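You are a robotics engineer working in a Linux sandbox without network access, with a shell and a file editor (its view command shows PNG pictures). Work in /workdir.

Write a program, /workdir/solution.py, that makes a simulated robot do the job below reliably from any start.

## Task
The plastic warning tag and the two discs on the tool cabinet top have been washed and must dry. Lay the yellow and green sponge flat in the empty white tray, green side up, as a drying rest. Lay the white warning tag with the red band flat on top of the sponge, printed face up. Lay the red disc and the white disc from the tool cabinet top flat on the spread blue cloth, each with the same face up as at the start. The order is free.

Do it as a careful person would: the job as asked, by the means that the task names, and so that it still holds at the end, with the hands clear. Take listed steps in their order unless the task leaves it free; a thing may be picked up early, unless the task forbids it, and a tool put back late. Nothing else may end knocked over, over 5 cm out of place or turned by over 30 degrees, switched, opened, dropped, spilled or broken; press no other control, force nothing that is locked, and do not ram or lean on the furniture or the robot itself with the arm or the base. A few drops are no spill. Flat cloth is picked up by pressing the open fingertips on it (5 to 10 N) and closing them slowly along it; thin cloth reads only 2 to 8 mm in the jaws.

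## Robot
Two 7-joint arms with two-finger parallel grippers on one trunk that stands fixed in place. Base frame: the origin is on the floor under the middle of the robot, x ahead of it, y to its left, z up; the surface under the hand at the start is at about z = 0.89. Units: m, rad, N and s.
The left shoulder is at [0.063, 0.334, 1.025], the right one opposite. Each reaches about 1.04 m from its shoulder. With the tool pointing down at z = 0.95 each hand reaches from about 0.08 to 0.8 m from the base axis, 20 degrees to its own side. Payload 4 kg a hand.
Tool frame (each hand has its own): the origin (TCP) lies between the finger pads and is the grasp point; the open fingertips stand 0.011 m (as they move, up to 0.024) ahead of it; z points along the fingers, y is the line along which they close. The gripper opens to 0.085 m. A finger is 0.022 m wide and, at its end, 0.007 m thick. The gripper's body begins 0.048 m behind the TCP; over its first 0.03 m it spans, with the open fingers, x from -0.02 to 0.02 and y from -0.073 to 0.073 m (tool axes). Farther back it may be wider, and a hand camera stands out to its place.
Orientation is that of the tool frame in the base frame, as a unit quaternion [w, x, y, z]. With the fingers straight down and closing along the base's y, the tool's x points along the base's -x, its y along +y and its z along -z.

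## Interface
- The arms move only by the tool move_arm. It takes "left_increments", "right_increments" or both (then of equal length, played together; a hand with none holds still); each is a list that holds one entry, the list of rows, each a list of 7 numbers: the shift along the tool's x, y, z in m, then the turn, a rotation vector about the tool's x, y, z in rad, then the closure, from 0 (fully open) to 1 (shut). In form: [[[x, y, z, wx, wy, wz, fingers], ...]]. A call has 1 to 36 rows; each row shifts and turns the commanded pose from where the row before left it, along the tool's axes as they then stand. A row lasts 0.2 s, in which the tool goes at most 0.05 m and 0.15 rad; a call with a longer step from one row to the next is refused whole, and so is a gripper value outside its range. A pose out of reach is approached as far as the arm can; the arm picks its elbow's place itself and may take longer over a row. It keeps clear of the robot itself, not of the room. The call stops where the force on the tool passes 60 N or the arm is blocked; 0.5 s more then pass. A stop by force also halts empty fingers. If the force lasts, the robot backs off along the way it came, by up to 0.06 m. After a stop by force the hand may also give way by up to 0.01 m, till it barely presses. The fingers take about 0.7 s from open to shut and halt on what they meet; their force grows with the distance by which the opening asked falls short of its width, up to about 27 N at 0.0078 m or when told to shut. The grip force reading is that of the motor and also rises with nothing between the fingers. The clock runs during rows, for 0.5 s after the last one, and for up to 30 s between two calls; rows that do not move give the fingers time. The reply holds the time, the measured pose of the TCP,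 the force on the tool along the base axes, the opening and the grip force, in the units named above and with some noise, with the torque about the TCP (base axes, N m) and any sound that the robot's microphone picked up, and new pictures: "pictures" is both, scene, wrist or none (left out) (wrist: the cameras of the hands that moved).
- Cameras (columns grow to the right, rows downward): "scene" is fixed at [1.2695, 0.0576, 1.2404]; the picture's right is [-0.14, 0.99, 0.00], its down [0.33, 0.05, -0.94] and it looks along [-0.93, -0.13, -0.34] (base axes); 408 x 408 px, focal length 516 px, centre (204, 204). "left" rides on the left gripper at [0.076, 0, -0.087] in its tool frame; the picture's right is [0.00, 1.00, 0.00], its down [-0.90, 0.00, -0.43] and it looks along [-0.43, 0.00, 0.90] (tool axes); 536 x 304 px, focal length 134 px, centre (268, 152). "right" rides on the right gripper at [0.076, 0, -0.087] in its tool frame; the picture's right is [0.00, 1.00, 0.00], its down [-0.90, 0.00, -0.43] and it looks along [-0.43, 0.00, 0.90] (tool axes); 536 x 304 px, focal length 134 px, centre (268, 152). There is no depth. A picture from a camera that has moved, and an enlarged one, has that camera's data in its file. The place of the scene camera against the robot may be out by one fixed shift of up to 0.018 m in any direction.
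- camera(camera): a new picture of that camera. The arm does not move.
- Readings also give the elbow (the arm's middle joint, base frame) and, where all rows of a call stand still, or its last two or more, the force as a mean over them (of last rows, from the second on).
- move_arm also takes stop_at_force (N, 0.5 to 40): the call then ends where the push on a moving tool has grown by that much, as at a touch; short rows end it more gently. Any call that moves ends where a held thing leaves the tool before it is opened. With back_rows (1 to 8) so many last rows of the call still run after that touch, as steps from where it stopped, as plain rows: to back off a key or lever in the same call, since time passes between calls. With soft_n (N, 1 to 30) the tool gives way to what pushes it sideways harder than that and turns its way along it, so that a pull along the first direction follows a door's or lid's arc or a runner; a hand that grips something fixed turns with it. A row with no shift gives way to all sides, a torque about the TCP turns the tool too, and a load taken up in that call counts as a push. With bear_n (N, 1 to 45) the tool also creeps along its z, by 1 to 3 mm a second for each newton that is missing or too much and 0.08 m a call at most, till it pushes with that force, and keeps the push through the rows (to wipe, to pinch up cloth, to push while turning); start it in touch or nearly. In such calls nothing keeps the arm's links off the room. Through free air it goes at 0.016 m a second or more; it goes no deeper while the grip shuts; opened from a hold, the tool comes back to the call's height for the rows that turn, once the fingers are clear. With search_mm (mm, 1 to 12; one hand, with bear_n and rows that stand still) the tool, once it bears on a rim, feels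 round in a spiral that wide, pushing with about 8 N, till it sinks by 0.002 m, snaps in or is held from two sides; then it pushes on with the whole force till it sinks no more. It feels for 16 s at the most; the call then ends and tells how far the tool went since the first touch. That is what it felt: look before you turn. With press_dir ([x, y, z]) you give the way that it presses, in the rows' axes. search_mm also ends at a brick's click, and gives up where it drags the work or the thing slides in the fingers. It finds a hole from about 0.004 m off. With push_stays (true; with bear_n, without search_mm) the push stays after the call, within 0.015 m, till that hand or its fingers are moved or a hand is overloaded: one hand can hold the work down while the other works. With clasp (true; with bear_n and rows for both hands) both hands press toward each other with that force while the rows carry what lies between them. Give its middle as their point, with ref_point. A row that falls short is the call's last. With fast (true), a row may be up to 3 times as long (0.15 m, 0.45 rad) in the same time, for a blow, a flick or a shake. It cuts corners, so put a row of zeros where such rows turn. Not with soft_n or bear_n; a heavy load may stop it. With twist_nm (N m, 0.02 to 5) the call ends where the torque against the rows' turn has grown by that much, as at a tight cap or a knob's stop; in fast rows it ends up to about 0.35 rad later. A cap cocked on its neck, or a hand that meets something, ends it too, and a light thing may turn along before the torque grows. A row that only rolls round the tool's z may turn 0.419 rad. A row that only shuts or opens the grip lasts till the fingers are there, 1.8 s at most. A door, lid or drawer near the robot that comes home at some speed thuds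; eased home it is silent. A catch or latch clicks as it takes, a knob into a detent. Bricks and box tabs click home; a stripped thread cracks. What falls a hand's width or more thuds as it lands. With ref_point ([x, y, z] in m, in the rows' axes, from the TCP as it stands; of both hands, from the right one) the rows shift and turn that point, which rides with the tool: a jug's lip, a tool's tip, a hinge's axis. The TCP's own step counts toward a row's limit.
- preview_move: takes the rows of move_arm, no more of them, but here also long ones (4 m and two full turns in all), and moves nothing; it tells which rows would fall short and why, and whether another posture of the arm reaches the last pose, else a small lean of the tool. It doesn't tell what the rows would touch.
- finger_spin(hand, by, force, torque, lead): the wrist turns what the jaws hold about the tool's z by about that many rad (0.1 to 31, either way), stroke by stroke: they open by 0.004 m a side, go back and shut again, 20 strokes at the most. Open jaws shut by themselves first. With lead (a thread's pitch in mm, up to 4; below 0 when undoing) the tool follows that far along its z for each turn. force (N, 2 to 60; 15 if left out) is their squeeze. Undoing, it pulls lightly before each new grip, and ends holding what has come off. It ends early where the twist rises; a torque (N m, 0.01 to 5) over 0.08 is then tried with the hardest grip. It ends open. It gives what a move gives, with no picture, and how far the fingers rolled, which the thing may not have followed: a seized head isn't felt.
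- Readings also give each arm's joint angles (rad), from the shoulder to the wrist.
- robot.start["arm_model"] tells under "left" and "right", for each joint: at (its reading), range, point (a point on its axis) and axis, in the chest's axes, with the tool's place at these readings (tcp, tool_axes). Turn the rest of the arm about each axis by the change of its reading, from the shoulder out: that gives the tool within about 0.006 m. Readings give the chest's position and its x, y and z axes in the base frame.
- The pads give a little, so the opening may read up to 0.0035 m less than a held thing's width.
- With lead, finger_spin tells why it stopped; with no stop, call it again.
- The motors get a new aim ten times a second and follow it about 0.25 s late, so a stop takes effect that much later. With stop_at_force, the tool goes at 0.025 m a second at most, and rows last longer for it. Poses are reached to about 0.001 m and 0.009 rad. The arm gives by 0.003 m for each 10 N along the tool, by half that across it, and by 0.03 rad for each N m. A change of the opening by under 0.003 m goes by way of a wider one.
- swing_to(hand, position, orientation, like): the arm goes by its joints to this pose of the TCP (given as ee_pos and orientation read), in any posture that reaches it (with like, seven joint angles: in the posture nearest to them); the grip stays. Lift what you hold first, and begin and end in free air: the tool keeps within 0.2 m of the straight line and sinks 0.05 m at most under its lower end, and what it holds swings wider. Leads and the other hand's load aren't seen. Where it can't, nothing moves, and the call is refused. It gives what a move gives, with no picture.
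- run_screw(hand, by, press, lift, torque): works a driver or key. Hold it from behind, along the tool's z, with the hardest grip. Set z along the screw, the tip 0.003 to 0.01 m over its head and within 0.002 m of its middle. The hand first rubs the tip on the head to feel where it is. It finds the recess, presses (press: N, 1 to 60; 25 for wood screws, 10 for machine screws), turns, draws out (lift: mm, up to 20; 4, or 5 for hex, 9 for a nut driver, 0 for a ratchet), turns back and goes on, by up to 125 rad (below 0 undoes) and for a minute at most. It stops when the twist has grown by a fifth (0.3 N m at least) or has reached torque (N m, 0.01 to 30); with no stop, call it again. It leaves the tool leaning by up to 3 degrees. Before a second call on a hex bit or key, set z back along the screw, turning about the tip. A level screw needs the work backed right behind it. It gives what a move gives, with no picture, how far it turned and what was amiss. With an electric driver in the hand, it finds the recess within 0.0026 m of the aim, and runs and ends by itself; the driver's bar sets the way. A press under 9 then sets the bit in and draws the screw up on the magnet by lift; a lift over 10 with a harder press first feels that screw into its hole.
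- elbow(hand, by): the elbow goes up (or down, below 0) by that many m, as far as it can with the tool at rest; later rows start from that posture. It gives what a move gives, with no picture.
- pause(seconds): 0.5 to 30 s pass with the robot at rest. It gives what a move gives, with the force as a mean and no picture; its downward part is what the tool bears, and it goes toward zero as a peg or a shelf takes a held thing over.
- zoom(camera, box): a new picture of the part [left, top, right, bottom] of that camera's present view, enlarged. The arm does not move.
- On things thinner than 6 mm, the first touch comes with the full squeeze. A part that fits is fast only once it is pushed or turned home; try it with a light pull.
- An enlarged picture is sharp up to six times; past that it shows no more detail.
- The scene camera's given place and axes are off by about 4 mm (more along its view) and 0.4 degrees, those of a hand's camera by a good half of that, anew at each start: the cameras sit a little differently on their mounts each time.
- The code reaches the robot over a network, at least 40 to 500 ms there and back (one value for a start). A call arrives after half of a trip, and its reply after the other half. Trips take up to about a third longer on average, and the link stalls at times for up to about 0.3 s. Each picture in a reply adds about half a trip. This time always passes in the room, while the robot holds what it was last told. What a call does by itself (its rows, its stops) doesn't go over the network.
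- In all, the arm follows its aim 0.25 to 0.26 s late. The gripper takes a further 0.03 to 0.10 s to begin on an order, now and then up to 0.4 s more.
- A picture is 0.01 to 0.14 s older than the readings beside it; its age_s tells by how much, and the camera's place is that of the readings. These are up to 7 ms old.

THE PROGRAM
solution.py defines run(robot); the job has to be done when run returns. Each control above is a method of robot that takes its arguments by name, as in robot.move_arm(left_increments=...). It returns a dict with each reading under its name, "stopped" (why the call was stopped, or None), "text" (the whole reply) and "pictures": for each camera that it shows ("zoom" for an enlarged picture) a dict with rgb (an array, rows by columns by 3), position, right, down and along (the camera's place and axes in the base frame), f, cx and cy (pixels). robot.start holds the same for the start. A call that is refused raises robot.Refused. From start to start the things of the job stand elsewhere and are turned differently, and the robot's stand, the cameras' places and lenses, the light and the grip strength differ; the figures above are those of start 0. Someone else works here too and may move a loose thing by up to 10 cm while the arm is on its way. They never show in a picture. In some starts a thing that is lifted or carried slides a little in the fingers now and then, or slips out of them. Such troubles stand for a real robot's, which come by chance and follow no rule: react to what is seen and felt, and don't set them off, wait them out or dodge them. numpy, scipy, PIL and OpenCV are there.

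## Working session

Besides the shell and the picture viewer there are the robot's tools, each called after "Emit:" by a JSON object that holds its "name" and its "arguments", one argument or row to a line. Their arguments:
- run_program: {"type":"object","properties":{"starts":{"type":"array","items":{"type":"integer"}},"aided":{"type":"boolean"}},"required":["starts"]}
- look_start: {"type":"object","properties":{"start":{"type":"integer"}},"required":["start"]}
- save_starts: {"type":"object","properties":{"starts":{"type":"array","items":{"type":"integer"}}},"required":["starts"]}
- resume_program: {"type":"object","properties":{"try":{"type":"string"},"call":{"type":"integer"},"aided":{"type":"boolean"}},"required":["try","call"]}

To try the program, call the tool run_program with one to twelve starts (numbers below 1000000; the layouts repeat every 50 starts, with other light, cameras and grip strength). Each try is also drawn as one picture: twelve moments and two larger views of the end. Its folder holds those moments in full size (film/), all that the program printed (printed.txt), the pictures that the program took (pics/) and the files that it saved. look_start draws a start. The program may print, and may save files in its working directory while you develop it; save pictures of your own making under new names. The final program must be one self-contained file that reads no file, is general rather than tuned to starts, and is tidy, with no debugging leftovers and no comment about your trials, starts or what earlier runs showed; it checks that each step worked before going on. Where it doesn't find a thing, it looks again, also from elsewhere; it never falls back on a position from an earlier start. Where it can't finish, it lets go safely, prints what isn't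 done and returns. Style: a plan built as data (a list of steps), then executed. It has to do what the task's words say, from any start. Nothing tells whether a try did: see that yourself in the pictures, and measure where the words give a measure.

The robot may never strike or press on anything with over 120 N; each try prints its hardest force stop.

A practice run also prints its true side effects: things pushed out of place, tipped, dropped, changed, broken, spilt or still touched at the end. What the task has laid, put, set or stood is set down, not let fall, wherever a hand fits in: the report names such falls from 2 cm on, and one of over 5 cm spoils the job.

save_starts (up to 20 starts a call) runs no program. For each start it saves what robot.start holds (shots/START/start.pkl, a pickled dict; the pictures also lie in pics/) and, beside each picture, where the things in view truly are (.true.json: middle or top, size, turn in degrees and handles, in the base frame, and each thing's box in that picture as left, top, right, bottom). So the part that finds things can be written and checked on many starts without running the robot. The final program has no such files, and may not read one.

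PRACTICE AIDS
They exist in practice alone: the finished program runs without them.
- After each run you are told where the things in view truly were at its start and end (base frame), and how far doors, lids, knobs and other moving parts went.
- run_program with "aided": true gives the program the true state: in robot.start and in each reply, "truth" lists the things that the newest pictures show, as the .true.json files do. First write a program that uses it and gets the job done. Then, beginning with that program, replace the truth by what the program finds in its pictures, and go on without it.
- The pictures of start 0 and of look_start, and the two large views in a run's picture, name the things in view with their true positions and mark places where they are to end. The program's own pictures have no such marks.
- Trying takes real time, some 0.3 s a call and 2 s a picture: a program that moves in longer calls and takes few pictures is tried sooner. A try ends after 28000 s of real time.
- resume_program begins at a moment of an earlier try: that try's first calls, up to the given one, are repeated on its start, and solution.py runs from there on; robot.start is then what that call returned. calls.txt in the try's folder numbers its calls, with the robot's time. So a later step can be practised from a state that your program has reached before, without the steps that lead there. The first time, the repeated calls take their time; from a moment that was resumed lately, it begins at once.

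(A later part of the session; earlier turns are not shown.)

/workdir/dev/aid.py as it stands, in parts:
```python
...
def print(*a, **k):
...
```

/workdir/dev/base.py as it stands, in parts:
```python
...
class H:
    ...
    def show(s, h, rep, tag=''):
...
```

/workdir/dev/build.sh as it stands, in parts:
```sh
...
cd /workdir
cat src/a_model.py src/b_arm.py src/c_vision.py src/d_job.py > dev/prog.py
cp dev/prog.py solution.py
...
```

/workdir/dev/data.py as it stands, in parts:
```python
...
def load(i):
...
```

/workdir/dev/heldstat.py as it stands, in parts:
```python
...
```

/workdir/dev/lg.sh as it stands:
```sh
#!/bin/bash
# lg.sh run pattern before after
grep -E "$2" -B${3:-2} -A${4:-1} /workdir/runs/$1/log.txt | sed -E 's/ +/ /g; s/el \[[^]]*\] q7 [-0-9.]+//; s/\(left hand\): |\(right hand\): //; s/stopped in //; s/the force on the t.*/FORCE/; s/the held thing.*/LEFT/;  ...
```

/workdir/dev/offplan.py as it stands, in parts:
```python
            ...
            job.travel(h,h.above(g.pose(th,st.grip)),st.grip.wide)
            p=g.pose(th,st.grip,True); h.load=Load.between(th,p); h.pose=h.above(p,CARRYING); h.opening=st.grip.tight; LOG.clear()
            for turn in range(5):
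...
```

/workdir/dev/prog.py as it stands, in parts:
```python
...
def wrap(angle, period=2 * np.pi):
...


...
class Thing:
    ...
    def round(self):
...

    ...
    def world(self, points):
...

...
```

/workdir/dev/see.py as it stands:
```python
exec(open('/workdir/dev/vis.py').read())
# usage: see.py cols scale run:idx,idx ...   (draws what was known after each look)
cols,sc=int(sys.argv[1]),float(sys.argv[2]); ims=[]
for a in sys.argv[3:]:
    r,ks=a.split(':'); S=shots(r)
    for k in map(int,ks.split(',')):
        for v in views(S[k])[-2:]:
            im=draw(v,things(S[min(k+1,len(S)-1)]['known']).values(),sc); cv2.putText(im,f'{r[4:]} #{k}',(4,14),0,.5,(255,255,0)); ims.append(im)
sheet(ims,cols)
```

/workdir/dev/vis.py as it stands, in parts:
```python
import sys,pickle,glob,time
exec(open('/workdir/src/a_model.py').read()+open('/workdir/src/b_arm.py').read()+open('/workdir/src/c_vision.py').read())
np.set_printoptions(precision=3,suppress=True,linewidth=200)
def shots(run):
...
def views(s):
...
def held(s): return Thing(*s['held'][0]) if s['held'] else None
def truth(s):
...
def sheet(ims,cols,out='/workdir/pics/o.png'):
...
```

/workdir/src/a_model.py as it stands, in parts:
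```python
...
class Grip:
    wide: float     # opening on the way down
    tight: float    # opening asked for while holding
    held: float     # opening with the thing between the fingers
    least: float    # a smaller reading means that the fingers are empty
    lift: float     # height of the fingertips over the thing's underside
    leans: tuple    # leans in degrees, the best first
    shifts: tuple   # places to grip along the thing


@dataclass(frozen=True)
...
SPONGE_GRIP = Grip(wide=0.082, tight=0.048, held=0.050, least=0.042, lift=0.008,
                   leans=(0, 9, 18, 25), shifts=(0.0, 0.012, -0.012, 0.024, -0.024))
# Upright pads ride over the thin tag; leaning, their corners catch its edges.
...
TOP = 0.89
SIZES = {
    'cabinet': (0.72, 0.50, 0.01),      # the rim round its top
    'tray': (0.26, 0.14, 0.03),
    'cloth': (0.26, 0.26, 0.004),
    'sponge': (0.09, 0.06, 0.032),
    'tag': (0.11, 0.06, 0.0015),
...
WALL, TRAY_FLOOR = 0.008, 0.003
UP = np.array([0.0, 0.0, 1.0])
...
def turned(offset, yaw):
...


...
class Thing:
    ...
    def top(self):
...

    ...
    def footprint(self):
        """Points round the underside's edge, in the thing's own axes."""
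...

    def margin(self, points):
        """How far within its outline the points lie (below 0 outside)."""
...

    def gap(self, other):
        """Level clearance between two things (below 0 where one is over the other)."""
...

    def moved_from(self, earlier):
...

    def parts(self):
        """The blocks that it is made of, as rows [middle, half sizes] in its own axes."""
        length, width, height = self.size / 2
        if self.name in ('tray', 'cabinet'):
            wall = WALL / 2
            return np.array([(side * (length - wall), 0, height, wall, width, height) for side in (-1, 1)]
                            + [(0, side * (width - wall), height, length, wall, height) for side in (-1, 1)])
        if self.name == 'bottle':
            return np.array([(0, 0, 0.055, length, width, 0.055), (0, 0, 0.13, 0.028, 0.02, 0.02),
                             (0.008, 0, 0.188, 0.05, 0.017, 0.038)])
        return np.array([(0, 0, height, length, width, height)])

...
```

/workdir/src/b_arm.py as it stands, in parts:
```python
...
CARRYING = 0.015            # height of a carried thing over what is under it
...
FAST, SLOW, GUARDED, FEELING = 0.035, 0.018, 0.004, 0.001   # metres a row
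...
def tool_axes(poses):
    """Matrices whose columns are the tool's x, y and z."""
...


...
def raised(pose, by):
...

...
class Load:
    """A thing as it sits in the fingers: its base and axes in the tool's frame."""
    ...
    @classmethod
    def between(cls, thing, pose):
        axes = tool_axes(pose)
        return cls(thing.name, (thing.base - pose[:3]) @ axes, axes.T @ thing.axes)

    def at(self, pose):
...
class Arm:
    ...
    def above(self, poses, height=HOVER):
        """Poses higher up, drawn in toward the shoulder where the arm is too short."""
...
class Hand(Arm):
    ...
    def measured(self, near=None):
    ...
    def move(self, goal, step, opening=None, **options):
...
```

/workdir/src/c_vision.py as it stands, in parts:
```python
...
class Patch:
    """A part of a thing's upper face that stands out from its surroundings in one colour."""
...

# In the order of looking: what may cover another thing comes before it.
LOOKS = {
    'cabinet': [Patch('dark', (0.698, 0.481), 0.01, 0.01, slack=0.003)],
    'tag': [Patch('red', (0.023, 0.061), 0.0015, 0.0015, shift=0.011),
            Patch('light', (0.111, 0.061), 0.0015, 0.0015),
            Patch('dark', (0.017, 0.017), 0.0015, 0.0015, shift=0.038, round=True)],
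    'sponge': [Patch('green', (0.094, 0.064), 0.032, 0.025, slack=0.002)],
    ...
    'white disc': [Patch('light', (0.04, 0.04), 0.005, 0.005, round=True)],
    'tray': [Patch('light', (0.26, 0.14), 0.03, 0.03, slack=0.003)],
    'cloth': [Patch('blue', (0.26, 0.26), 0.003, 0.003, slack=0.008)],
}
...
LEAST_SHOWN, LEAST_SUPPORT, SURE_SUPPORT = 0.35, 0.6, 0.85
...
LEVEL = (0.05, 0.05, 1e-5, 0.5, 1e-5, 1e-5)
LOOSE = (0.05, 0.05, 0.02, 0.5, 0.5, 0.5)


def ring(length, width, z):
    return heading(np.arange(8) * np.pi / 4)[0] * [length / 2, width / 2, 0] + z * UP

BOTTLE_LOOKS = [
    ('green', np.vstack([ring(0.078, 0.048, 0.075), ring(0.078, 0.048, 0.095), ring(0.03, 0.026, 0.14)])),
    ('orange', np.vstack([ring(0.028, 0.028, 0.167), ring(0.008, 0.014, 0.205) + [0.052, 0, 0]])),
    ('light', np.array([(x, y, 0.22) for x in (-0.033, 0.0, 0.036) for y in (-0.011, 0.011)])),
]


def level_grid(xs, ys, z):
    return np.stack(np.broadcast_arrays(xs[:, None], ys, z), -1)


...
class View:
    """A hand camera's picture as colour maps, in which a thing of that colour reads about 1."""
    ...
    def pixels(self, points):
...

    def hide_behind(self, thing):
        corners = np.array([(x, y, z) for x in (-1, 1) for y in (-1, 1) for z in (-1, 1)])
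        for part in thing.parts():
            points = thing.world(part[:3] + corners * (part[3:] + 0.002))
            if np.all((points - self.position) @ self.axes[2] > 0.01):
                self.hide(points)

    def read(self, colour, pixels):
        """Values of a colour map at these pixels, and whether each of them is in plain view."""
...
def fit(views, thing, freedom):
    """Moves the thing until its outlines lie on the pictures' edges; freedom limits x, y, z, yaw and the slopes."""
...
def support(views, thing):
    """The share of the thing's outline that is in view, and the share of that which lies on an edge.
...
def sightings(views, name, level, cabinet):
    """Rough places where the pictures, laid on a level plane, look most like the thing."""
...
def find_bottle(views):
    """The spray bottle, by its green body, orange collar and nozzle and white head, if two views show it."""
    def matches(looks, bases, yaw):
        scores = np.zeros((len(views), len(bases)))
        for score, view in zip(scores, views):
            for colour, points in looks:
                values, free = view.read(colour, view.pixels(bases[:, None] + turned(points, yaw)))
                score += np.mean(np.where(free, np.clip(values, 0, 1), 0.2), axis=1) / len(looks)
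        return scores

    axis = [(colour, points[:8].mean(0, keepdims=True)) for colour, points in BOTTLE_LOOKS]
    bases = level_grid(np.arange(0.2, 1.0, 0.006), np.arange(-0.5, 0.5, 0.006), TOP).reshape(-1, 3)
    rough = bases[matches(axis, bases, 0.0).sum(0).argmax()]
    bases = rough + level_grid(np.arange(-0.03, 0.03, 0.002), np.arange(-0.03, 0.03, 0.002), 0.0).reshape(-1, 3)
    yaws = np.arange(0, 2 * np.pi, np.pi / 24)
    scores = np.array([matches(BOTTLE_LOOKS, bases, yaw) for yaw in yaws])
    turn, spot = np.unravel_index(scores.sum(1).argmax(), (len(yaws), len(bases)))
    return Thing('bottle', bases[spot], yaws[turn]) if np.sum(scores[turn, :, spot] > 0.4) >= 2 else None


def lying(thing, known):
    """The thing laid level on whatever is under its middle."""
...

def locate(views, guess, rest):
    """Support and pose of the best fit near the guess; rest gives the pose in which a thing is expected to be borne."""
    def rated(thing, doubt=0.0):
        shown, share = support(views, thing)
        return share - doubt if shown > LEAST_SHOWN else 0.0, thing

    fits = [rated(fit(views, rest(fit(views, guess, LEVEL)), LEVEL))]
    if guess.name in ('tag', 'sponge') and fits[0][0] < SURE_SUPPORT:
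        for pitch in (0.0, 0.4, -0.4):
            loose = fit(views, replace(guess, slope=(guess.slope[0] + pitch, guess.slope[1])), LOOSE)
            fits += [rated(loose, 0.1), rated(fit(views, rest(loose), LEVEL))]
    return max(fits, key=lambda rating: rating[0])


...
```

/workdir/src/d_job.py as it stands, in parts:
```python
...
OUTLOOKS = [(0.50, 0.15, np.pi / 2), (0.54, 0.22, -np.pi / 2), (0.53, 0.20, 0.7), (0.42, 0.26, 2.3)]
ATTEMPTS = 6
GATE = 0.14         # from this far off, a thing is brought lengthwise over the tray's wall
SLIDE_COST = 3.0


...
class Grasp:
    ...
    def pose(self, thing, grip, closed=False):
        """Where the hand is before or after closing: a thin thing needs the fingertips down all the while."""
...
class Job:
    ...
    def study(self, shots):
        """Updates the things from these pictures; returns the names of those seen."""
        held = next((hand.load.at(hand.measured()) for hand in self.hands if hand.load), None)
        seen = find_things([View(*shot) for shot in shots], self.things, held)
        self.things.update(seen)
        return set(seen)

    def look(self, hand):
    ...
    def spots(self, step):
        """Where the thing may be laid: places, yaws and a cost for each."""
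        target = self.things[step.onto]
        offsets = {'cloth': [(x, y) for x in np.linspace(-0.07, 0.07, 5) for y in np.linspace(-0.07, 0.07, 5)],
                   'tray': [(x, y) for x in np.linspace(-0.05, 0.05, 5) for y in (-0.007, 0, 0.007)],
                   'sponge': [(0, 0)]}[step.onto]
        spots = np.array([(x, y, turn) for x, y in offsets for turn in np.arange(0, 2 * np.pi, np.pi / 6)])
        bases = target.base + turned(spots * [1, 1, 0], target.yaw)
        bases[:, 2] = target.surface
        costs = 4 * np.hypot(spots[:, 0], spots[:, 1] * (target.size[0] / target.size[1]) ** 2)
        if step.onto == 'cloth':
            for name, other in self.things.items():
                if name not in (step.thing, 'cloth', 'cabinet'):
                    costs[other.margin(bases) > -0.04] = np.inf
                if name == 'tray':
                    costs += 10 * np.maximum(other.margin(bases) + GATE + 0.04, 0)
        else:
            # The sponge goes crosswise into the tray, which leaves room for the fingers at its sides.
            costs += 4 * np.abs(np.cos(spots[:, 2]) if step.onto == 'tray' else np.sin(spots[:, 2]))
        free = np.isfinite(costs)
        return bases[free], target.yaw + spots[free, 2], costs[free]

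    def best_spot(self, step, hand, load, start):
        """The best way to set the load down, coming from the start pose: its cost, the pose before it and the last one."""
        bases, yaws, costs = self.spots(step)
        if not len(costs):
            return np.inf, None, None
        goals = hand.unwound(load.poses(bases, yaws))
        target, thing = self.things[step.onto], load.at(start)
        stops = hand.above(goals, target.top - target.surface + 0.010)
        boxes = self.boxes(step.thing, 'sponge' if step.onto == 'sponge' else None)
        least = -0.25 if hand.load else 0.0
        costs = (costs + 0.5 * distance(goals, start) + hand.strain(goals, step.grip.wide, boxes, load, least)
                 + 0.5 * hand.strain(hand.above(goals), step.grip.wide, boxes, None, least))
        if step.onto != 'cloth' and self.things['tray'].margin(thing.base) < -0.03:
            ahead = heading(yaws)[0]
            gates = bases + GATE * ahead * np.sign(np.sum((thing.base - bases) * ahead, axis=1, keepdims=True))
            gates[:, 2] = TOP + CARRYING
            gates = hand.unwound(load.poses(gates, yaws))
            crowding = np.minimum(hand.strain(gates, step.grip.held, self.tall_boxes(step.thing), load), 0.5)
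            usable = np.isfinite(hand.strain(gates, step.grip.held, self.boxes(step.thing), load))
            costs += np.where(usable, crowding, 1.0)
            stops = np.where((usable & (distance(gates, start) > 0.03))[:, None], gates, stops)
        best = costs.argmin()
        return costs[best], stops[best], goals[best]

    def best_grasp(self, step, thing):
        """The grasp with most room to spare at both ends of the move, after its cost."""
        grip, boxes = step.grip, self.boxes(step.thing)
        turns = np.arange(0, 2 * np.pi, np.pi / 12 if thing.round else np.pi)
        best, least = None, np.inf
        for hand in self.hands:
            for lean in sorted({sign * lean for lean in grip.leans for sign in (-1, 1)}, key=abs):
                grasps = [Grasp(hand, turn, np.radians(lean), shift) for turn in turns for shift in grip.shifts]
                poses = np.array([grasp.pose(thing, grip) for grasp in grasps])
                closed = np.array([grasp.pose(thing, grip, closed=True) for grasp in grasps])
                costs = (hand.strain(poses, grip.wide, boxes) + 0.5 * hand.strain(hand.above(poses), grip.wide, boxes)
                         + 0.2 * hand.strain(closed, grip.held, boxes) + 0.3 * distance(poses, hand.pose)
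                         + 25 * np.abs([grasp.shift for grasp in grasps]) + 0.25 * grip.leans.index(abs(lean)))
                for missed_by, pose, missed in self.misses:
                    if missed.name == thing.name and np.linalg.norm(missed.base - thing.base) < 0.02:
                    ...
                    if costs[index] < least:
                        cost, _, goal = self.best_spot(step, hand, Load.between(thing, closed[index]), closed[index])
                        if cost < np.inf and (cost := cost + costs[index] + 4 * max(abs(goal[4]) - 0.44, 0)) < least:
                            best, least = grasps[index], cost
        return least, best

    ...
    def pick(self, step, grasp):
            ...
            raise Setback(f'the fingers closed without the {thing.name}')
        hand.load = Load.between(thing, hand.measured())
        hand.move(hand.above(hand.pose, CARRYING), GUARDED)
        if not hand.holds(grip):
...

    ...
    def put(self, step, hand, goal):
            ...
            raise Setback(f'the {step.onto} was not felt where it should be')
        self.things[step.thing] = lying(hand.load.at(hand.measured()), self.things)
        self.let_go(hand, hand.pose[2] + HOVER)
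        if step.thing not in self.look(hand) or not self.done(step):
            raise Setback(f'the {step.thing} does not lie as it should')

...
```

View /workdir/pics/o.png

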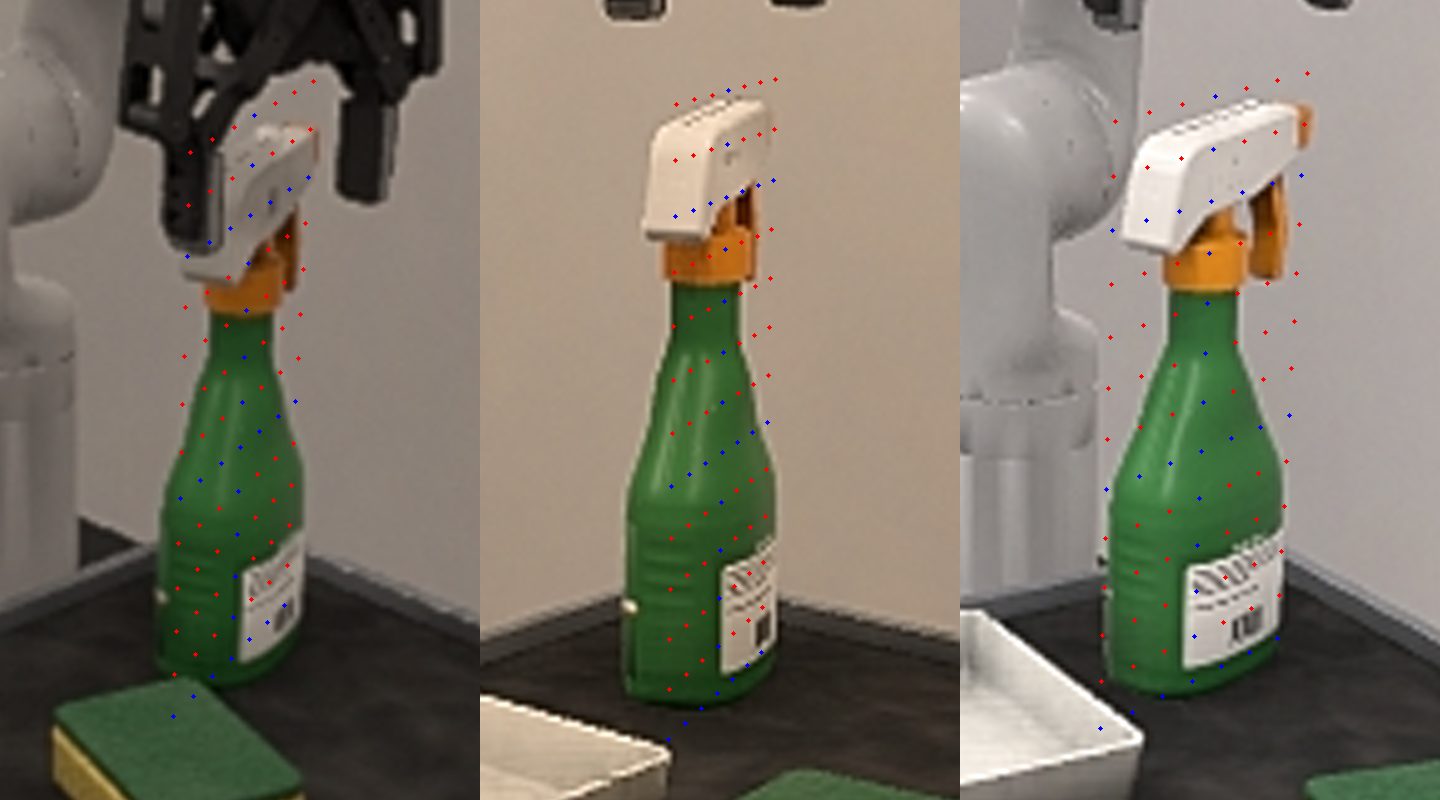

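```bash
cd /workdir && python3 - <<'EOF'
import re
p='src/c_vision.py'; s=open(p).read()
old=s[s.index("BOTTLE_LOOKS = ["):s.index("def level_grid")]
new='''BOTTLE_LOOKS = [
    ('green', np.vstack([ring(0.078, 0.048, 0.075), ring(0.078, 0.048, 0.095), ring(0.03, 0.026, 0.14)])),
    ('orange', np.vstack([ring(0.026, 0.026, 0.17), ring(0.004, 0.008, 0.175) + [0.038, 0, 0]])),
    ('light', np.array([(x, y, 0.222) for x in (-0.028, 0.0, 0.028) for y in (-0.009, 0.009)])),
    ('orange', ring(0.004, 0.01, 0.217) + [0.053, 0, 0]),
]


'''
s=s.replace(old,new)
s=s.replace("for colour, points in BOTTLE_LOOKS]\n    bases","for colour, points in BOTTLE_LOOKS[:3]]\n    bases")
open(p,'w').write(s)
EOF
cat > dev/t6.py <<'EOF'
exec(open('/workdir/dev/vis.py').read())
for r in sorted(glob.glob('/workdir/runs/01[012]_*')):
    out=[]
    for k,s in enumerate(shots(r.split('/')[-1])):
        if len(s['shots'])<2: continue
        V=views(s); T=truth(s); b=find_bottle(V)
        if b is None: out.append(f'x{len(V)}--'); continue
        t=T['bottle']; out.append(f"x{len(V)}{((b.base-t.world([-.0075,0,0]))[:2]*1e3).round()}{np.degrees(wrap(b.yaw-t.yaw)):.0f}")
    print(r[-11:],*out[:8])
EOF
python3 dev/t6.py
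```

```text
/010_start1 x2-- x2--
010_start32 x2-- x2-- x2-- x2-- x2-- x2--
010_start38 x2-- x2--
/011_start0 x2-- x2-- x2-- x2-- x2-- x2-- x2--
011_start10 x2-- x2-- x2-- x2--
011_start14 x2-- x2-- x2-- x2--
011_start16 x2-- x2--
011_start29 x2-- x2--
011_start32 x2-- x2-- x2-- x2-- x2-- x2--
011_start39 x2-- x2--
/011_start8 x2-- x2-- x2-- x2-- x2-- x2-- x2-- x2--
/012_start0 x2-- x4[1. 3.]2 x2-- x2--
012_start14 x2-- x4[1. 5.]2 x2-- x2-- x2-- x2-- x2-- x2--
012_start28 x2-- x4[5. 3.]10 x2--
012_start32 x2-- x4[ 3. -3.]2 x2--
/012_start6 x2-- x4-- x2--
/012_start8 x2-- x4-- x2-- x2-- x2-- x2-- x2--
```

```bash
cd /workdir && cat > dev/t8.py <<'EOF'
exec(open('/workdir/dev/vis.py').read().replace("open('/workdir/src/c_vision.py').read()","open('/workdir/src/c_vision.py').read().replace(\"    return Thing('bottle', bases[spot]\",\"    print(scores[turn,:,spot],bases[spot],np.degrees(yaws[turn]));return Thing('bottle', bases[spot], yaws[turn])\\n    return Thing('bottle', bases[spot]\")"))
ims=[]
for r in sorted(glob.glob('/workdir/runs/012_*')):
    s=shots(r.split('/')[-1])[1]; V=views(s); T=truth(s); b=find_bottle(V); print(r[-8:],T['bottle'].world([-.0075,0,0]))
    if r[-1] in '68':
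      for v in V:
        sc=3
        c=np.int32(v.pixels(T['bottle'].world([0,0,.14]))*sc)
        if not(0<c[0]<536*sc and 0<c[1]<304*sc): continue
        im=cv2.resize(v.rgb,None,fx=sc,fy=sc,interpolation=cv2.INTER_CUBIC)
        for col,pts in BOTTLE_LOOKS:
            for q in v.pixels(b.world(pts)): cv2.circle(im,tuple(np.int32((q+.5)*sc)),2,{'green':(0,255,0),'orange':(255,0,255),'light':(0,255,255)}[col],-1)
        im=np.pad(im,((300,300),(300,300),(0,0)))
        ims.append(im[c[1]+100:c[1]+500,c[0]+100:c[0]+500].copy())
sheet(ims,3)
EOF
python3 dev/t8.py
```

```text
[0.602 0.2   0.851 0.2  ] [0.434 0.236 0.89 ] 112.49999999999999
2_start0 [0.433 0.233 0.89 ]
[0.537 0.2   0.835 0.2  ] [0.434 0.238 0.89 ] 112.49999999999999
_start14 [0.433 0.233 0.89 ]
[0.569 0.2   0.936 0.2  ] [0.388 0.186 0.89 ] 119.99999999999999
_start28 [0.383 0.183 0.89 ]
[0.2   0.851 0.2   0.944] [ 0.82  -0.236  0.89 ] 292.5
_start32 [ 0.817 -0.233  0.89 ]
[0.366 0.2   0.902 0.2  ] [0.386 0.232 0.89 ] 112.49999999999999
2_start6 [0.383 0.233 0.89 ]
[0.377 0.2   0.924 0.2  ] [0.386 0.232 0.89 ] 112.49999999999999
2_start8 [0.383 0.233 0.89 ]
```

View /workdir/pics/o.png

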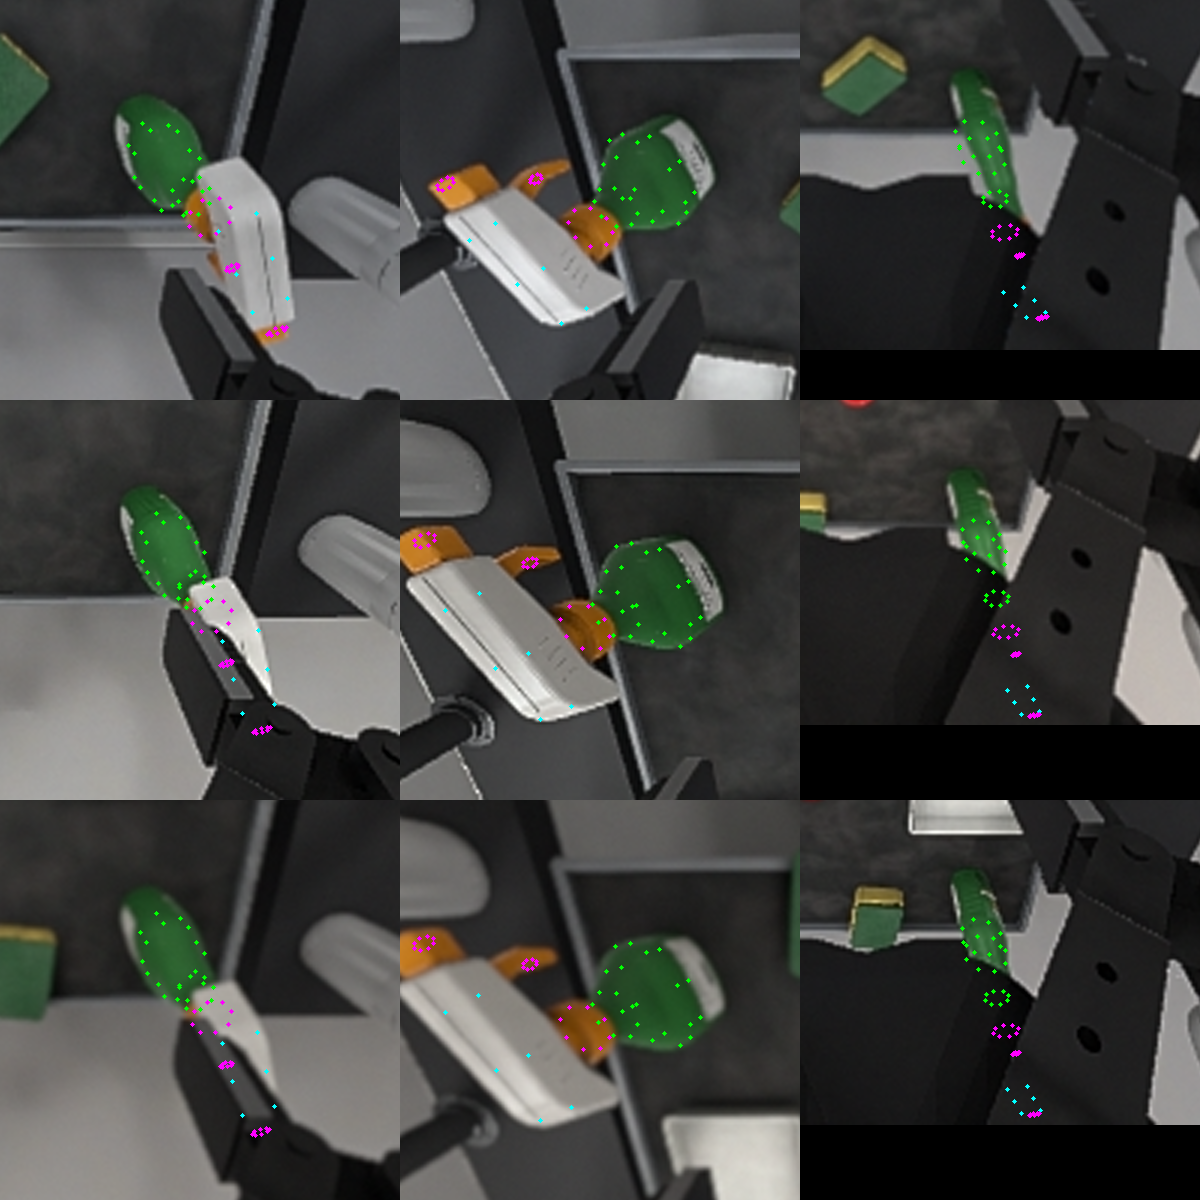

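```bash
cd /workdir && python3 dev/heldstat.py 012; dev/lg.sh 012_start6 'pick' 0 0 | sed -n 12,30p; dev/lg.sh 012_start6 'put' 0 0
```

```text
/012_start0 red(6,-0,0) whi(10,0,0) spo(3,-0,-14) (2,-0,-13) (2,0,-14) tag(10,0,0) (10,0,0)
012_start14 red(-5,0,0) whi(-10,0,1) spo(11,1,-12) (10,0,-11) (10,-0,-12) (10,0,-12) tag(11,-0,-0) tag(2,0,10 t2) (2,-0,10)
012_start28 red(-0,0,-0) (-1,0,0) whi(-5,-0,0) (-5,0,0) spo(-1,0,-14) (0,-1,-12) (-1,-0,-12) (-0,-0,-13) tag(7,-1,-0) (8,1,0)
012_start32 red(1,1,-0) whi(4,-0,0) (5,0,-0) spo(5,0,-14) (4,-0,-16) tag(7,0,-0) (7,-0,1)
/012_start6 red(0,0,-0) (1,0,0) (1,0,0) (1,-0,-0) (0,0,0) whi(-5,0,-0) spo(-1,0,-14) (-2,0,-12) (-1,-0,-13) tag(6,-0,-0) (6,0,-0)
/012_start8 red(-0,-0,-0) (0,0,-0) (-0,0,-0) whi(7,-0,0) (7,-0,0) spo(-3,0,-12) (-3,1,-11) (-3,1,-11) tag(4,0,-0) (4,0,-0)
 51 pick r n= 3 [0.689 0.012 0.914 1.046 0.239] e [1 0 1 1 -5] F [0.5 -0. 2.6] w 0.0394 g 33.3  
 52 pick r n= 4 [0.689 0.013 0.929 1.046 0.239] e [1 1 1 1 -5] F [-0.9 -0.6 0.1] w 0.0394 g 33.1  
--
 67 pick l n= 1 [0.633 0.286 0.953 3.086 0. ] e [0 -1 0 5 0] F [0.4 -0.1 -0.1] w 0.0823 g 0.0  
 68 pick l n= 9 [0.634 0.286 0.919 3.086 0. ] e [0 0 0 5 0] F [0.8 0.3 0.2] w 0.0823 g 0.1  
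 69 pick<<module> l n= 3 [0.634 0.287 0.922 3.084 -0.004] e [0 0 3 3 -4] F [0.1 -0.2 3.1] w 0.0424 g 11.6  
 70 pick l n= 3 [0.634 0.286 0.921 3.084 -0.006] e [1 0 2 3 -6] F [0. -0. 3.] w 0.0498 g 6.5  
 71 pick l n= 4 [0.634 0.287 0.934 3.084 -0.006] e [1 0 0 3 -6] F [-0.6 -0.2 0.7] w 0.049 g 4.3  
--
 91 pick l n= 1 [0.687 0.141 0.918 3.798 -0.301] e [0 0 -1 -5 -5] F [-0.3 0. -0.9] w 0.0784 g 0.1  
 92 feel_down<pick l n=20 [0.687 0.142 0.906 3.798 -0.302] e [-1 1 7 -5 -5] F [0.5 0.2 0.6] w 0.0784 g 0.7  row 16 FORCE
 93 pick l n= 2 [0.687 0.141 0.906 3.798 -0.302] e [-1 0 1 -5 -5] F [-0.8 -0.4 3.4] w 0.0788 g 0.3  
 94 pick<<module> l n= 3 [0.686 0.142 0.912 3.797 -0.303] e [0 2 2 -6 -7] F [-0.5 1.7 2.9] w 0.0598 g 25.2  
 95 pick l n= 3 [0.686 0.141 0.912 3.799 -0.305] e [0 1 2 -5 -9] F [0.1 1.1 3.2] w 0.0598 g 24.4  
 96 pick l n= 4 [0.685 0.14 0.925 3.801 -0.304] e [-1 0 0 -2 -7] F [0.1 0.3 -0.6] w 0.0598 g 24.1  
 37 put r n= 1 [0.656 -0.219 0.927 1.559 0.007] e [0 -1 1 -4 3] F [1.1 -0.1 0.9] w 0.0402 g 31.7  
 38 put r n= 1 [0.656 -0.219 0.924 1.558 0.006] e [0 -1 -1 -6 1] F [0. 0.3 -0.2] w 0.0402 g 32.0  
 39 feel_down<put r n=15 [0.655 -0.219 0.917 1.558 0.006] e [-1 -1 7 -6 1] F [0.1 -0.1 1.9] w 0.0402 g 31.8  row 10 FORCE
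 40 let_go<put r n= 3 [0.655 -0.219 0.917 1.558 0.006] e [-1 -1 0 -6 1] F [-0.2 0.1 0.5] w 0.0541 g 0.0  
 41 let_go<put r n= 4 [0.654 -0.219 0.977 1.557 0.006] e [-2 -1 0 -7 1] F [0.1 0.1 -0.2] w 0.0541 g 0.0  
--
 56 put r n= 2 [0.663 -0.145 0.929 1.014 0.242] e [1 0 0 -1 3] F [0.6 -0.2 0.3] w 0.0394 g 32.9  
 57 put r n= 1 [0.663 -0.145 0.925 1.012 0.242] e [1 0 -1 -3 3] F [0.5 -0.2 0.4] w 0.0394 g 33.0  
 58 feel_down<put r n=15 [0.663 -0.145 0.919 1.012 0.242] e [1 0 7 -3 3] F [0.1 0.9 1.1] w 0.0394 g 33.1  row 11 FORCE
 59 let_go<put r n= 3 [0.663 -0.145 0.918 1.012 0.242] e [1 0 0 -3 3] F [-0.1 0. 0. ] w 0.0541 g 0.1  
 60 let_go<put r n= 4 [0.663 -0.145 0.979 1.014 0.245] e [1 0 0 -1 6] F [0.3 -0.1 0.1] w 0.0541 g 0.3  
--
 81 put l n= 1 [0.396 -0.169 0.971 3.228 -0.052] e [1 0 -1 5 5] F [-0.4 0.1 -1.3] w 0.049 g 4.8  
 82 put l n= 8 [0.394 -0.17 0.942 3.226 -0.052] e [-1 -1 0 3 5] F [-0.3 -0.3 -0.7] w 0.049 g 5.3  
 83 feel_down<put l n=15 [0.394 -0.17 0.928 3.226 -0.052] e [-1 -1 1 3 5] F [-0.3 -0.2 0.3] w 0.0496 g 5.7  row 15 FORCE
 84 let_go<put l n= 3 [0.394 -0.17 0.928 3.226 -0.054] e [-1 -1 0 3 3] F [0.2 -0. 0.4] w 0.0723 g 0.0  
 85 let_go<put l n= 4 [0.394 -0.17 0.989 3.226 -0.054] e [-1 -1 1 3 3] F [0.8 0. -0.5] w 0.0723 g 0.0  
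--
104 put l n= 1 [0.402 -0.172 0.955 3.218 -0.301] e [0 0 0 4 4] F [-0.3 0.6 0.1] w 0.0598 g 23.9  
105 put l n= 1 [0.402 -0.172 0.954 3.218 -0.301] e [1 0 0 4 4] F [0.7 -0.3 -0.9] w 0.0598 g 24.4  
106 feel_down<put l n=15 [0.403 -0.172 0.948 3.218 -0.301] e [2 0 8 4 4] F [0.5 1. 1.7] w 0.0598 g 23.8  row 9 FORCE
107 let_go<put l n= 3 [0.403 -0.172 0.948 3.218 -0.301] e [1 0 0 4 4] F [0.2 -0.2 -0.2] w 0.0781 g 0.1  
108 let_go<put l n= 4 [0.403 -0.171 1.007 3.218 -0.301] e [2 1 -1 4 4] F [0. -0.4 0.1] w 0.0781 g 0.0  
```

```bash
cd /workdir && python3 - <<'EOF'
def sub(path, pairs):
    s = open(path).read()
    for a, b in pairs:
        assert s.count(a) == 1, (path, a, s.count(a))
        s = s.replace(a, b)
    open(path, 'w').write(s)

sub('src/a_model.py', [
    ("    shifts: tuple   # places to grip along the thing\n",
     "    shifts: tuple   # places to grip along the thing\n    sag: float = 0.0    # by how much the thing sinks in the fingers as it is lifted\n"),
    ("leans=(0, 9, 18, 25), shifts=(0.0, 0.012, -0.012, 0.024, -0.024))", "leans=(0, 9, 18, 25), shifts=(0.0, 0.012, -0.012, 0.024, -0.024), sag=0.005)"),
    ("(0.008, 0, 0.188, 0.05, 0.017, 0.038)", "(0.009, 0, 0.19, 0.051, 0.017, 0.04)"),
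    ("""    def parts(self):
""", """    def riding(self, before, after):
        \"\"\"Where it is after the thing that bears it has been moved.\"\"\"
        turn = wrap(after.yaw - before.yaw, np.pi)
        return replace(self, base=after.base + turned(self.base - before.base, turn), yaw=self.yaw + turn)

    def parts(self):
"""),
])
sub('src/b_arm.py', [
    ("""    def between(cls, thing, pose):
        axes = tool_axes(pose)
        return cls(thing.name, (thing.base - pose[:3]) @ axes, axes.T @ thing.axes)""",
     """    def between(cls, thing, pose, sag=0.0):
        axes = tool_axes(pose)
        return cls(thing.name, (thing.base - sag * UP - pose[:3]) @ axes, axes.T @ thing.axes)"""),
])
s = open('src/c_vision.py').read()
tray = "    'tray': [Patch('light', (0.26, 0.14), 0.03, 0.03, slack=0.003)],\n"
s = s.replace(tray, '').replace("    'tag': [Patch('red', (0.023", tray + "    'tag': [Patch('red', (0.023")
s = s.replace("# In the order of looking: what may cover another thing comes before it.", "# In the order of looking: the tray first, for what lies in it, and the tag before the sponge that it may cover.")
s = s[:s.index("def locate(")] + '''def propped(thing, known):
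    """Whether the thing can lie as it seems to: with one end down and something raised beside it."""
    lowest = thing.world(thing.footprint())[:, 2].min()
    props = [other for name, other in known.items() if name not in (thing.name, 'cloth', 'bottle')]
    return thing.tilt < 0.8 and TOP - 0.012 < lowest < TOP + 0.045 and any(thing.gap(other) < 0.005 for other in props)


def locate(views, guess, known):
    """Support and pose of the best fit near the guess: lying level or, if that fits badly, propped up."""
    def rated(thing, least_shown=LEAST_SHOWN, doubt=0.0):
        shown, share = support(views, thing)
        return (share - doubt) * (shown > least_shown), thing

    fits = [rated(fit(views, lying(fit(views, guess, LEVEL), known), LEVEL))]
    if guess.name in ('tag', 'sponge') and fits[0][0] < SURE_SUPPORT:
        for pitch in (0.0, 0.4, -0.4):
            loose = fit(views, replace(guess, slope=(guess.slope[0] + pitch, guess.slope[1])), LOOSE)
            fits.append(rated(fit(views, lying(loose, known), LEVEL)))
            if propped(loose, known):
                fits.append(rated(loose, 0.6, 0.1))
    return max(fits, key=lambda rating: rating[0])


def search(views, name, known):
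    """The thing as the views show it, or None. It is looked for where it last was, then all over the top."""
    def guesses():
        if name in known:
            yield known[name]
        for rise in {'tag': (0.0, 0.035, 0.018), 'sponge': (0.0, 0.018)}.get(name, (0.0,)):
            yield from sightings(views, name, TOP + rise, known.get('cabinet'))

    def possible(thing):
        on_top = 'cabinet' not in known or known['cabinet'].margin(thing.base) > 0
        return name == 'cabinet' or on_top and ('bottle' not in known or thing.gap(known['bottle']) > -0.015)

    best, most = None, LEAST_SUPPORT
    for guess in guesses():
        share, thing = locate(views, guess, known)
        if share > most and possible(thing):
            best, most = thing, share + 0.05
        if most > SURE_SUPPORT:
            break
    return best


def sponge_under(tag, known):
    """A tag that lies level at the sponge's height has the sponge hidden under it."""
    if tag and tag.tilt < 0.1 and abs(tag.base[2] - TOP - TRAY_FLOOR - SIZES['sponge'][2]) < 0.008:
        sponge = known.get('sponge')
        return sponge if sponge and sponge.margin(tag.base) > 0 else lying(Thing('sponge', tag.base, tag.yaw), known)
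    return None


def find_things(views, known, held=None):
    """The things that the views show. One view only follows known things; several show the whole top."""
    def note(thing):
        if thing:
            seen[thing.name] = now[thing.name] = thing

    def hide(name, margin=0.002):
        for view in views if name in now else ():
            view.hide_behind(now[name], margin)

    seen, now, whole = {}, dict(known), len(views) > 1
    note(whole and find_bottle(views))
    hide('bottle', 0.012)
    if held:
        now[held.name], found = held, fit(views, held, GRIPPED)
        shown, share = support(views, found)
        note(shown > LEAST_SHOWN and share > LEAST_SUPPORT and found)
        hide(held.name)
    for name in LOOKS:
        in_view = name in now and name != 'cabinet' and support(views, now[name])[0] > LEAST_SHOWN
        if held and name == held.name or not (whole or in_view):
            continue
        if name == 'sponge' and not held and (covered := sponge_under(seen.get('tag'), now)):
            share, found = locate(views, covered, now)
            note(found if share > LEAST_SUPPORT and found.tilt < 0.1 else covered)
        else:
            note(search(views, name, now))
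        if name in ('tag', 'sponge') and name in seen:
            hide(name)
        if name == 'tray' and name in known and now[name].moved_from(known[name]) > FAR_ERROR:
            now.update({other: thing.riding(known[name], now[name]) for other, thing in known.items()
                        if other in ('tag', 'sponge') and known[name].margin(thing.base) > 0})
    return now, set(seen)
'''
for a, b in [
    ("LOOSE = (0.05, 0.05, 0.02, 0.5, 0.5, 0.5)\n", "LOOSE = (0.05, 0.05, 0.02, 0.5, 0.5, 0.5)\nGRIPPED = (0.02, 0.02, 1e-5, 1e-5, 1e-5, 1e-5)\nNEAR, FAR_ERROR = 0.25, 0.012   # from farther off than that, a place may be out by this much\n"),
    ("def hide_behind(self, thing):", "def hide_behind(self, thing, margin):"),
    ("(part[3:] + 0.002))", "(part[3:] + margin))"),
    ("    return Thing('bottle', bases[spot], yaws[turn]) if np.sum(scores[turn, :, spot] > 0.4) >= 2 else None",
     "    second, best = np.sort(scores[turn, :, spot])[-2:]\n    return Thing('bottle', bases[spot], yaws[turn]) if best > 0.6 and second > 0.3 else None"),
]:
    assert s.count(a) == 1, a
    s = s.replace(a, b)
open('src/c_vision.py', 'w').write(s)

sub('src/d_job.py', [
    ("ATTEMPTS = 6", "ATTEMPTS = 10"),
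    ("""        seen = find_things([View(*shot) for shot in shots], self.things, held)
        self.things.update(seen)
        return set(seen)
""", """        views = [View(*shot) for shot in shots]
        things, seen = find_things(views, self.things, held)
        for name, thing in things.items():
            near = min(np.linalg.norm(view.position - thing.base) for view in views) < NEAR
            if near or name not in self.things or thing.moved_from(self.things[name]) > FAR_ERROR:
                self.things[name] = thing
        return seen
"""),
    ("""                   'sponge': [(0, 0)]}[step.onto]
        spots = np.array([(x, y, turn) for x, y in offsets for turn in np.arange(0, 2 * np.pi, np.pi / 6)])""",
     """                   'sponge': [(x, 0) for x in (-0.005, 0, 0.005)]}[step.onto]
        turns = np.arange(0, 2 * np.pi, np.pi / (24 if step.onto == 'sponge' else 6))
        spots = np.array([(x, y, turn) for x, y in offsets for turn in turns])"""),
    ("target.top - target.surface + 0.010)", "target.top - target.surface + CLEARANCE)"),
    ("SLIDE_COST = 3.0\n", "CLEARANCE = 0.012   # of a carried thing over the tray's wall and over its place\nSLIDE_COST = 3.0\n"),
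    ("""                        cost, _, goal = self.best_spot(step, hand, Load.between(thing, closed[index]), closed[index])
""", """                        load = Load.between(thing, closed[index], grip.sag)
                        cost, _, goal = self.best_spot(step, hand, load, closed[index])
"""),
    ("""        hand.load = Load.between(thing, hand.measured())
        hand.move(hand.above(hand.pose, CARRYING), GUARDED)""", """        hand.load = Load.between(thing, hand.measured(), grip.sag)
        hand.move(hand.above(hand.pose, CARRYING + grip.sag), GUARDED)"""),
    ("""        self.things[step.thing] = lying(hand.load.at(hand.measured()), self.things)
        self.let_go""", """        self.things[step.thing] = lying(hand.load.at(hand.measured()), self.things)
        # Opening fingers that still press would drag the thing and what is under it.
        hand.move(raised(hand.pose, 0.0015), FEELING)
        self.let_go"""),
])
EOF
sed -i 's/p=g.pose(th,st.grip,True); h.load=Load.between(th,p); h.pose=h.above(p,CARRYING)/p=g.pose(th,st.grip,True); h.load=Load.between(th,p,st.grip.sag); h.pose=h.above(p,CARRYING+st.grip.sag)/' dev/offplan.py
cat > dev/replay.py <<'EOF'
# replays the saved looks of a run through the present vision code and lists large errors
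exec(open('/workdir/dev/vis.py').read())
for r in sorted(glob.glob('/workdir/runs/'+sys.argv[1])):
    S=shots(r.split('/')[-1]); out=[]; known={}; t0=time.time()
    for k,s in enumerate(S):
        V=views(s); T=truth(s); h=held(s)
        for n,t in things(s['known']).items():
            if k and n in S[k-1]['known'] and S[k-1]['held'] and S[k-1]['held'][0][0]==n and not h: known[n]=t
        now,seen=find_things(V,known,h)
        for n,t in now.items():
            if min(np.linalg.norm(v.position-t.base) for v in V)<NEAR or n not in known or t.moved_from(known[n])>FAR_ERROR: known[n]=t
        for n in seen:
            if n in T:
                e=(known[n].base-T[n].base)*1e3; a=np.degrees(wrap(known[n].yaw-T[n].yaw,{'cloth':np.pi/2,'tag':2*np.pi,'bottle':2*np.pi}.get(n,np.pi)))*(not known[n].round)
                if np.linalg.norm(e)>(12 if n in('bottle','cabinet','cloth') else 8) or abs(a)>8 or abs(known[n].tilt-T[n].tilt)>.1: out.append(f"#{k}{'H' if h and h.name==n else ''}{n[:3]}{e.round().astype(int)}{a:.0f}t{np.degrees(known[n].tilt):.0f}/{np.degrees(T[n].tilt):.0f}")
        if len(V)>1 and set(LOOKS)-seen: out.append(f'#{k}x{len(V)}miss{set(LOOKS)-seen}')
        if h and h.name not in seen: out.append(f'#{k}unseen-{h.name[:3]}')
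    print(r.split('/')[-1],len(S),f'{time.time()-t0:.0f}s',*out,flush=True)
EOF
python3 dev/replay.py '012_*'
```

```text
012_start0 28 14s #15Hspo[ 5 -6  3]-0t0/0 #16Hspo[ 7 -6  5]1t1/0
012_start14 35 22s #3spo[-8  4  0]-0t0/0 #6tag[8 6 0]0t0/0 #6spo[7 6 0]0t0/0 #12unseen-spo #13unseen-spo #14unseen-spo #15Hspo[  6 -13   3]4t31/0 #19unseen-tag #21tag[ -1  -7 -16]1t0/16 #25spo[-9 22 -1]-89t0/0 #25unseen-tag #26Htag[ 8 -4 -4]0t2/2 #27Htag[ 7 -3 -4]0t2/1 #28spo[-9 22 -1]-90t0/0 #29spo[-9 22 -1]-90t0/0 #30spo[-9 22 -1]-90t0/0 #31spo[-9 22 -1]-90t0/0 #32spo[-9 22 -1]-90t0/0 #33spo[-9 22 -1]-90t0/0 #34spo[-9 22 -1]-90t0/0
012_start28 26 10s #1bot[ 8 -4  0]10t0/0 #16unseen-spo
012_start32 23 10s #18unseen-tag #19red[-7 12 -1]0t0/0 #20red[-7 12 -1]0t0/0 #21clo[-5 11  0]1t0/0 #21red[-7 12 -1]0t0/0
012_start6 27 10s #22unseen-tag
012_start8 38 17s #27Hspo[ 2 -8  3]1t0/0 #28unseen-spo
```

```bash
cd /workdir && grep -E "look#(1[6-9]|2[0-8]) |>>>" runs/012_start14/log.txt | sed -E 's/ +/ /g' ; python3 dev/see.py 3 1.0 012_start14:19,20,21,22,23,24,25
```

```text
 77 look#16 x1 0.2s spo[ 3 0 -1]-0 tra[ 4 -1 0]-0
 80 look#17 x1 0.2s tag[ 1 -4 0]0
 82 look#18 x1 0.2s tag[ 1 -3 0]0
 90 look#19 x1 0.6s clo[-1 9 0]1 spo[-1 9 -1]-1 tra[-1 4 0]-1
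 91 look#20 x1 0.4s tag[3 0 0]-0
>>> setback: the left hand stopped in row 7 (left hand): the held thing left the tool; the commanded pose is now the measured one
 99 look#21 x2 1.8s cab[ 0.586 -0.035 0.89 ]89 clo[-2 -5 0]-0 red[-3 -6 -1]-0 spo[-3 -4 -1]-0 tag[ -1 -7 -16]1/[ 0. -0.]t16 tra[-2 -5 0]-0 whi[-3 -5 -1]-0
102 look#22 x1 0.7s clo[ 3 -3 0]-0 tag[ 2 -3 2]-0/[-15. -2.]t16 tra[ 3 -3 0]-0
104 look#23 x1 0.5s spo[ 3 -2 -1]-0 tag[ 2 -3 1]-0/[-15. -4.]t16 tra[ 4 -3 0]-0
106 look#24 x1 0.6s spo[ 2 -2 -1]-0 tag[ 3 -3 -1]-0/[-15. -2.]t16 tra[ 3 -3 0]-0
113 look#25 x1 0.8s clo[4 5 0]0 spo[ 4 4 -1]2 tra[10 2 0]-3
114 look#26 x1 0.2s tag[ 8 -4 -4]-0/[-0. -2.]t2 tra[ 3 -3 0]-0
117 look#27 x1 0.2s tag[ 7 -3 -4]0/[-0. -2.]t1 tra[ 3 -4 0]-0
124 look#28 x1 0.2s spo[ 4 4 -1]1 tag[ 4 -4 -1]-0 tra[ 3 -4 0]-0
>>> setback: no good grasp on the sponge
>>> setback: no good grasp on the sponge
>>> setback: no good grasp on the sponge
>>> setback: no good grasp on the sponge
>>> setback: no good grasp on the sponge
>>> done: the red disc flat on the cloth
>>> done: the white disc flat on the cloth
>>> done: the sponge flat in the tray, green side up
>>> done: the tag flat on the sponge, printed face up
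```

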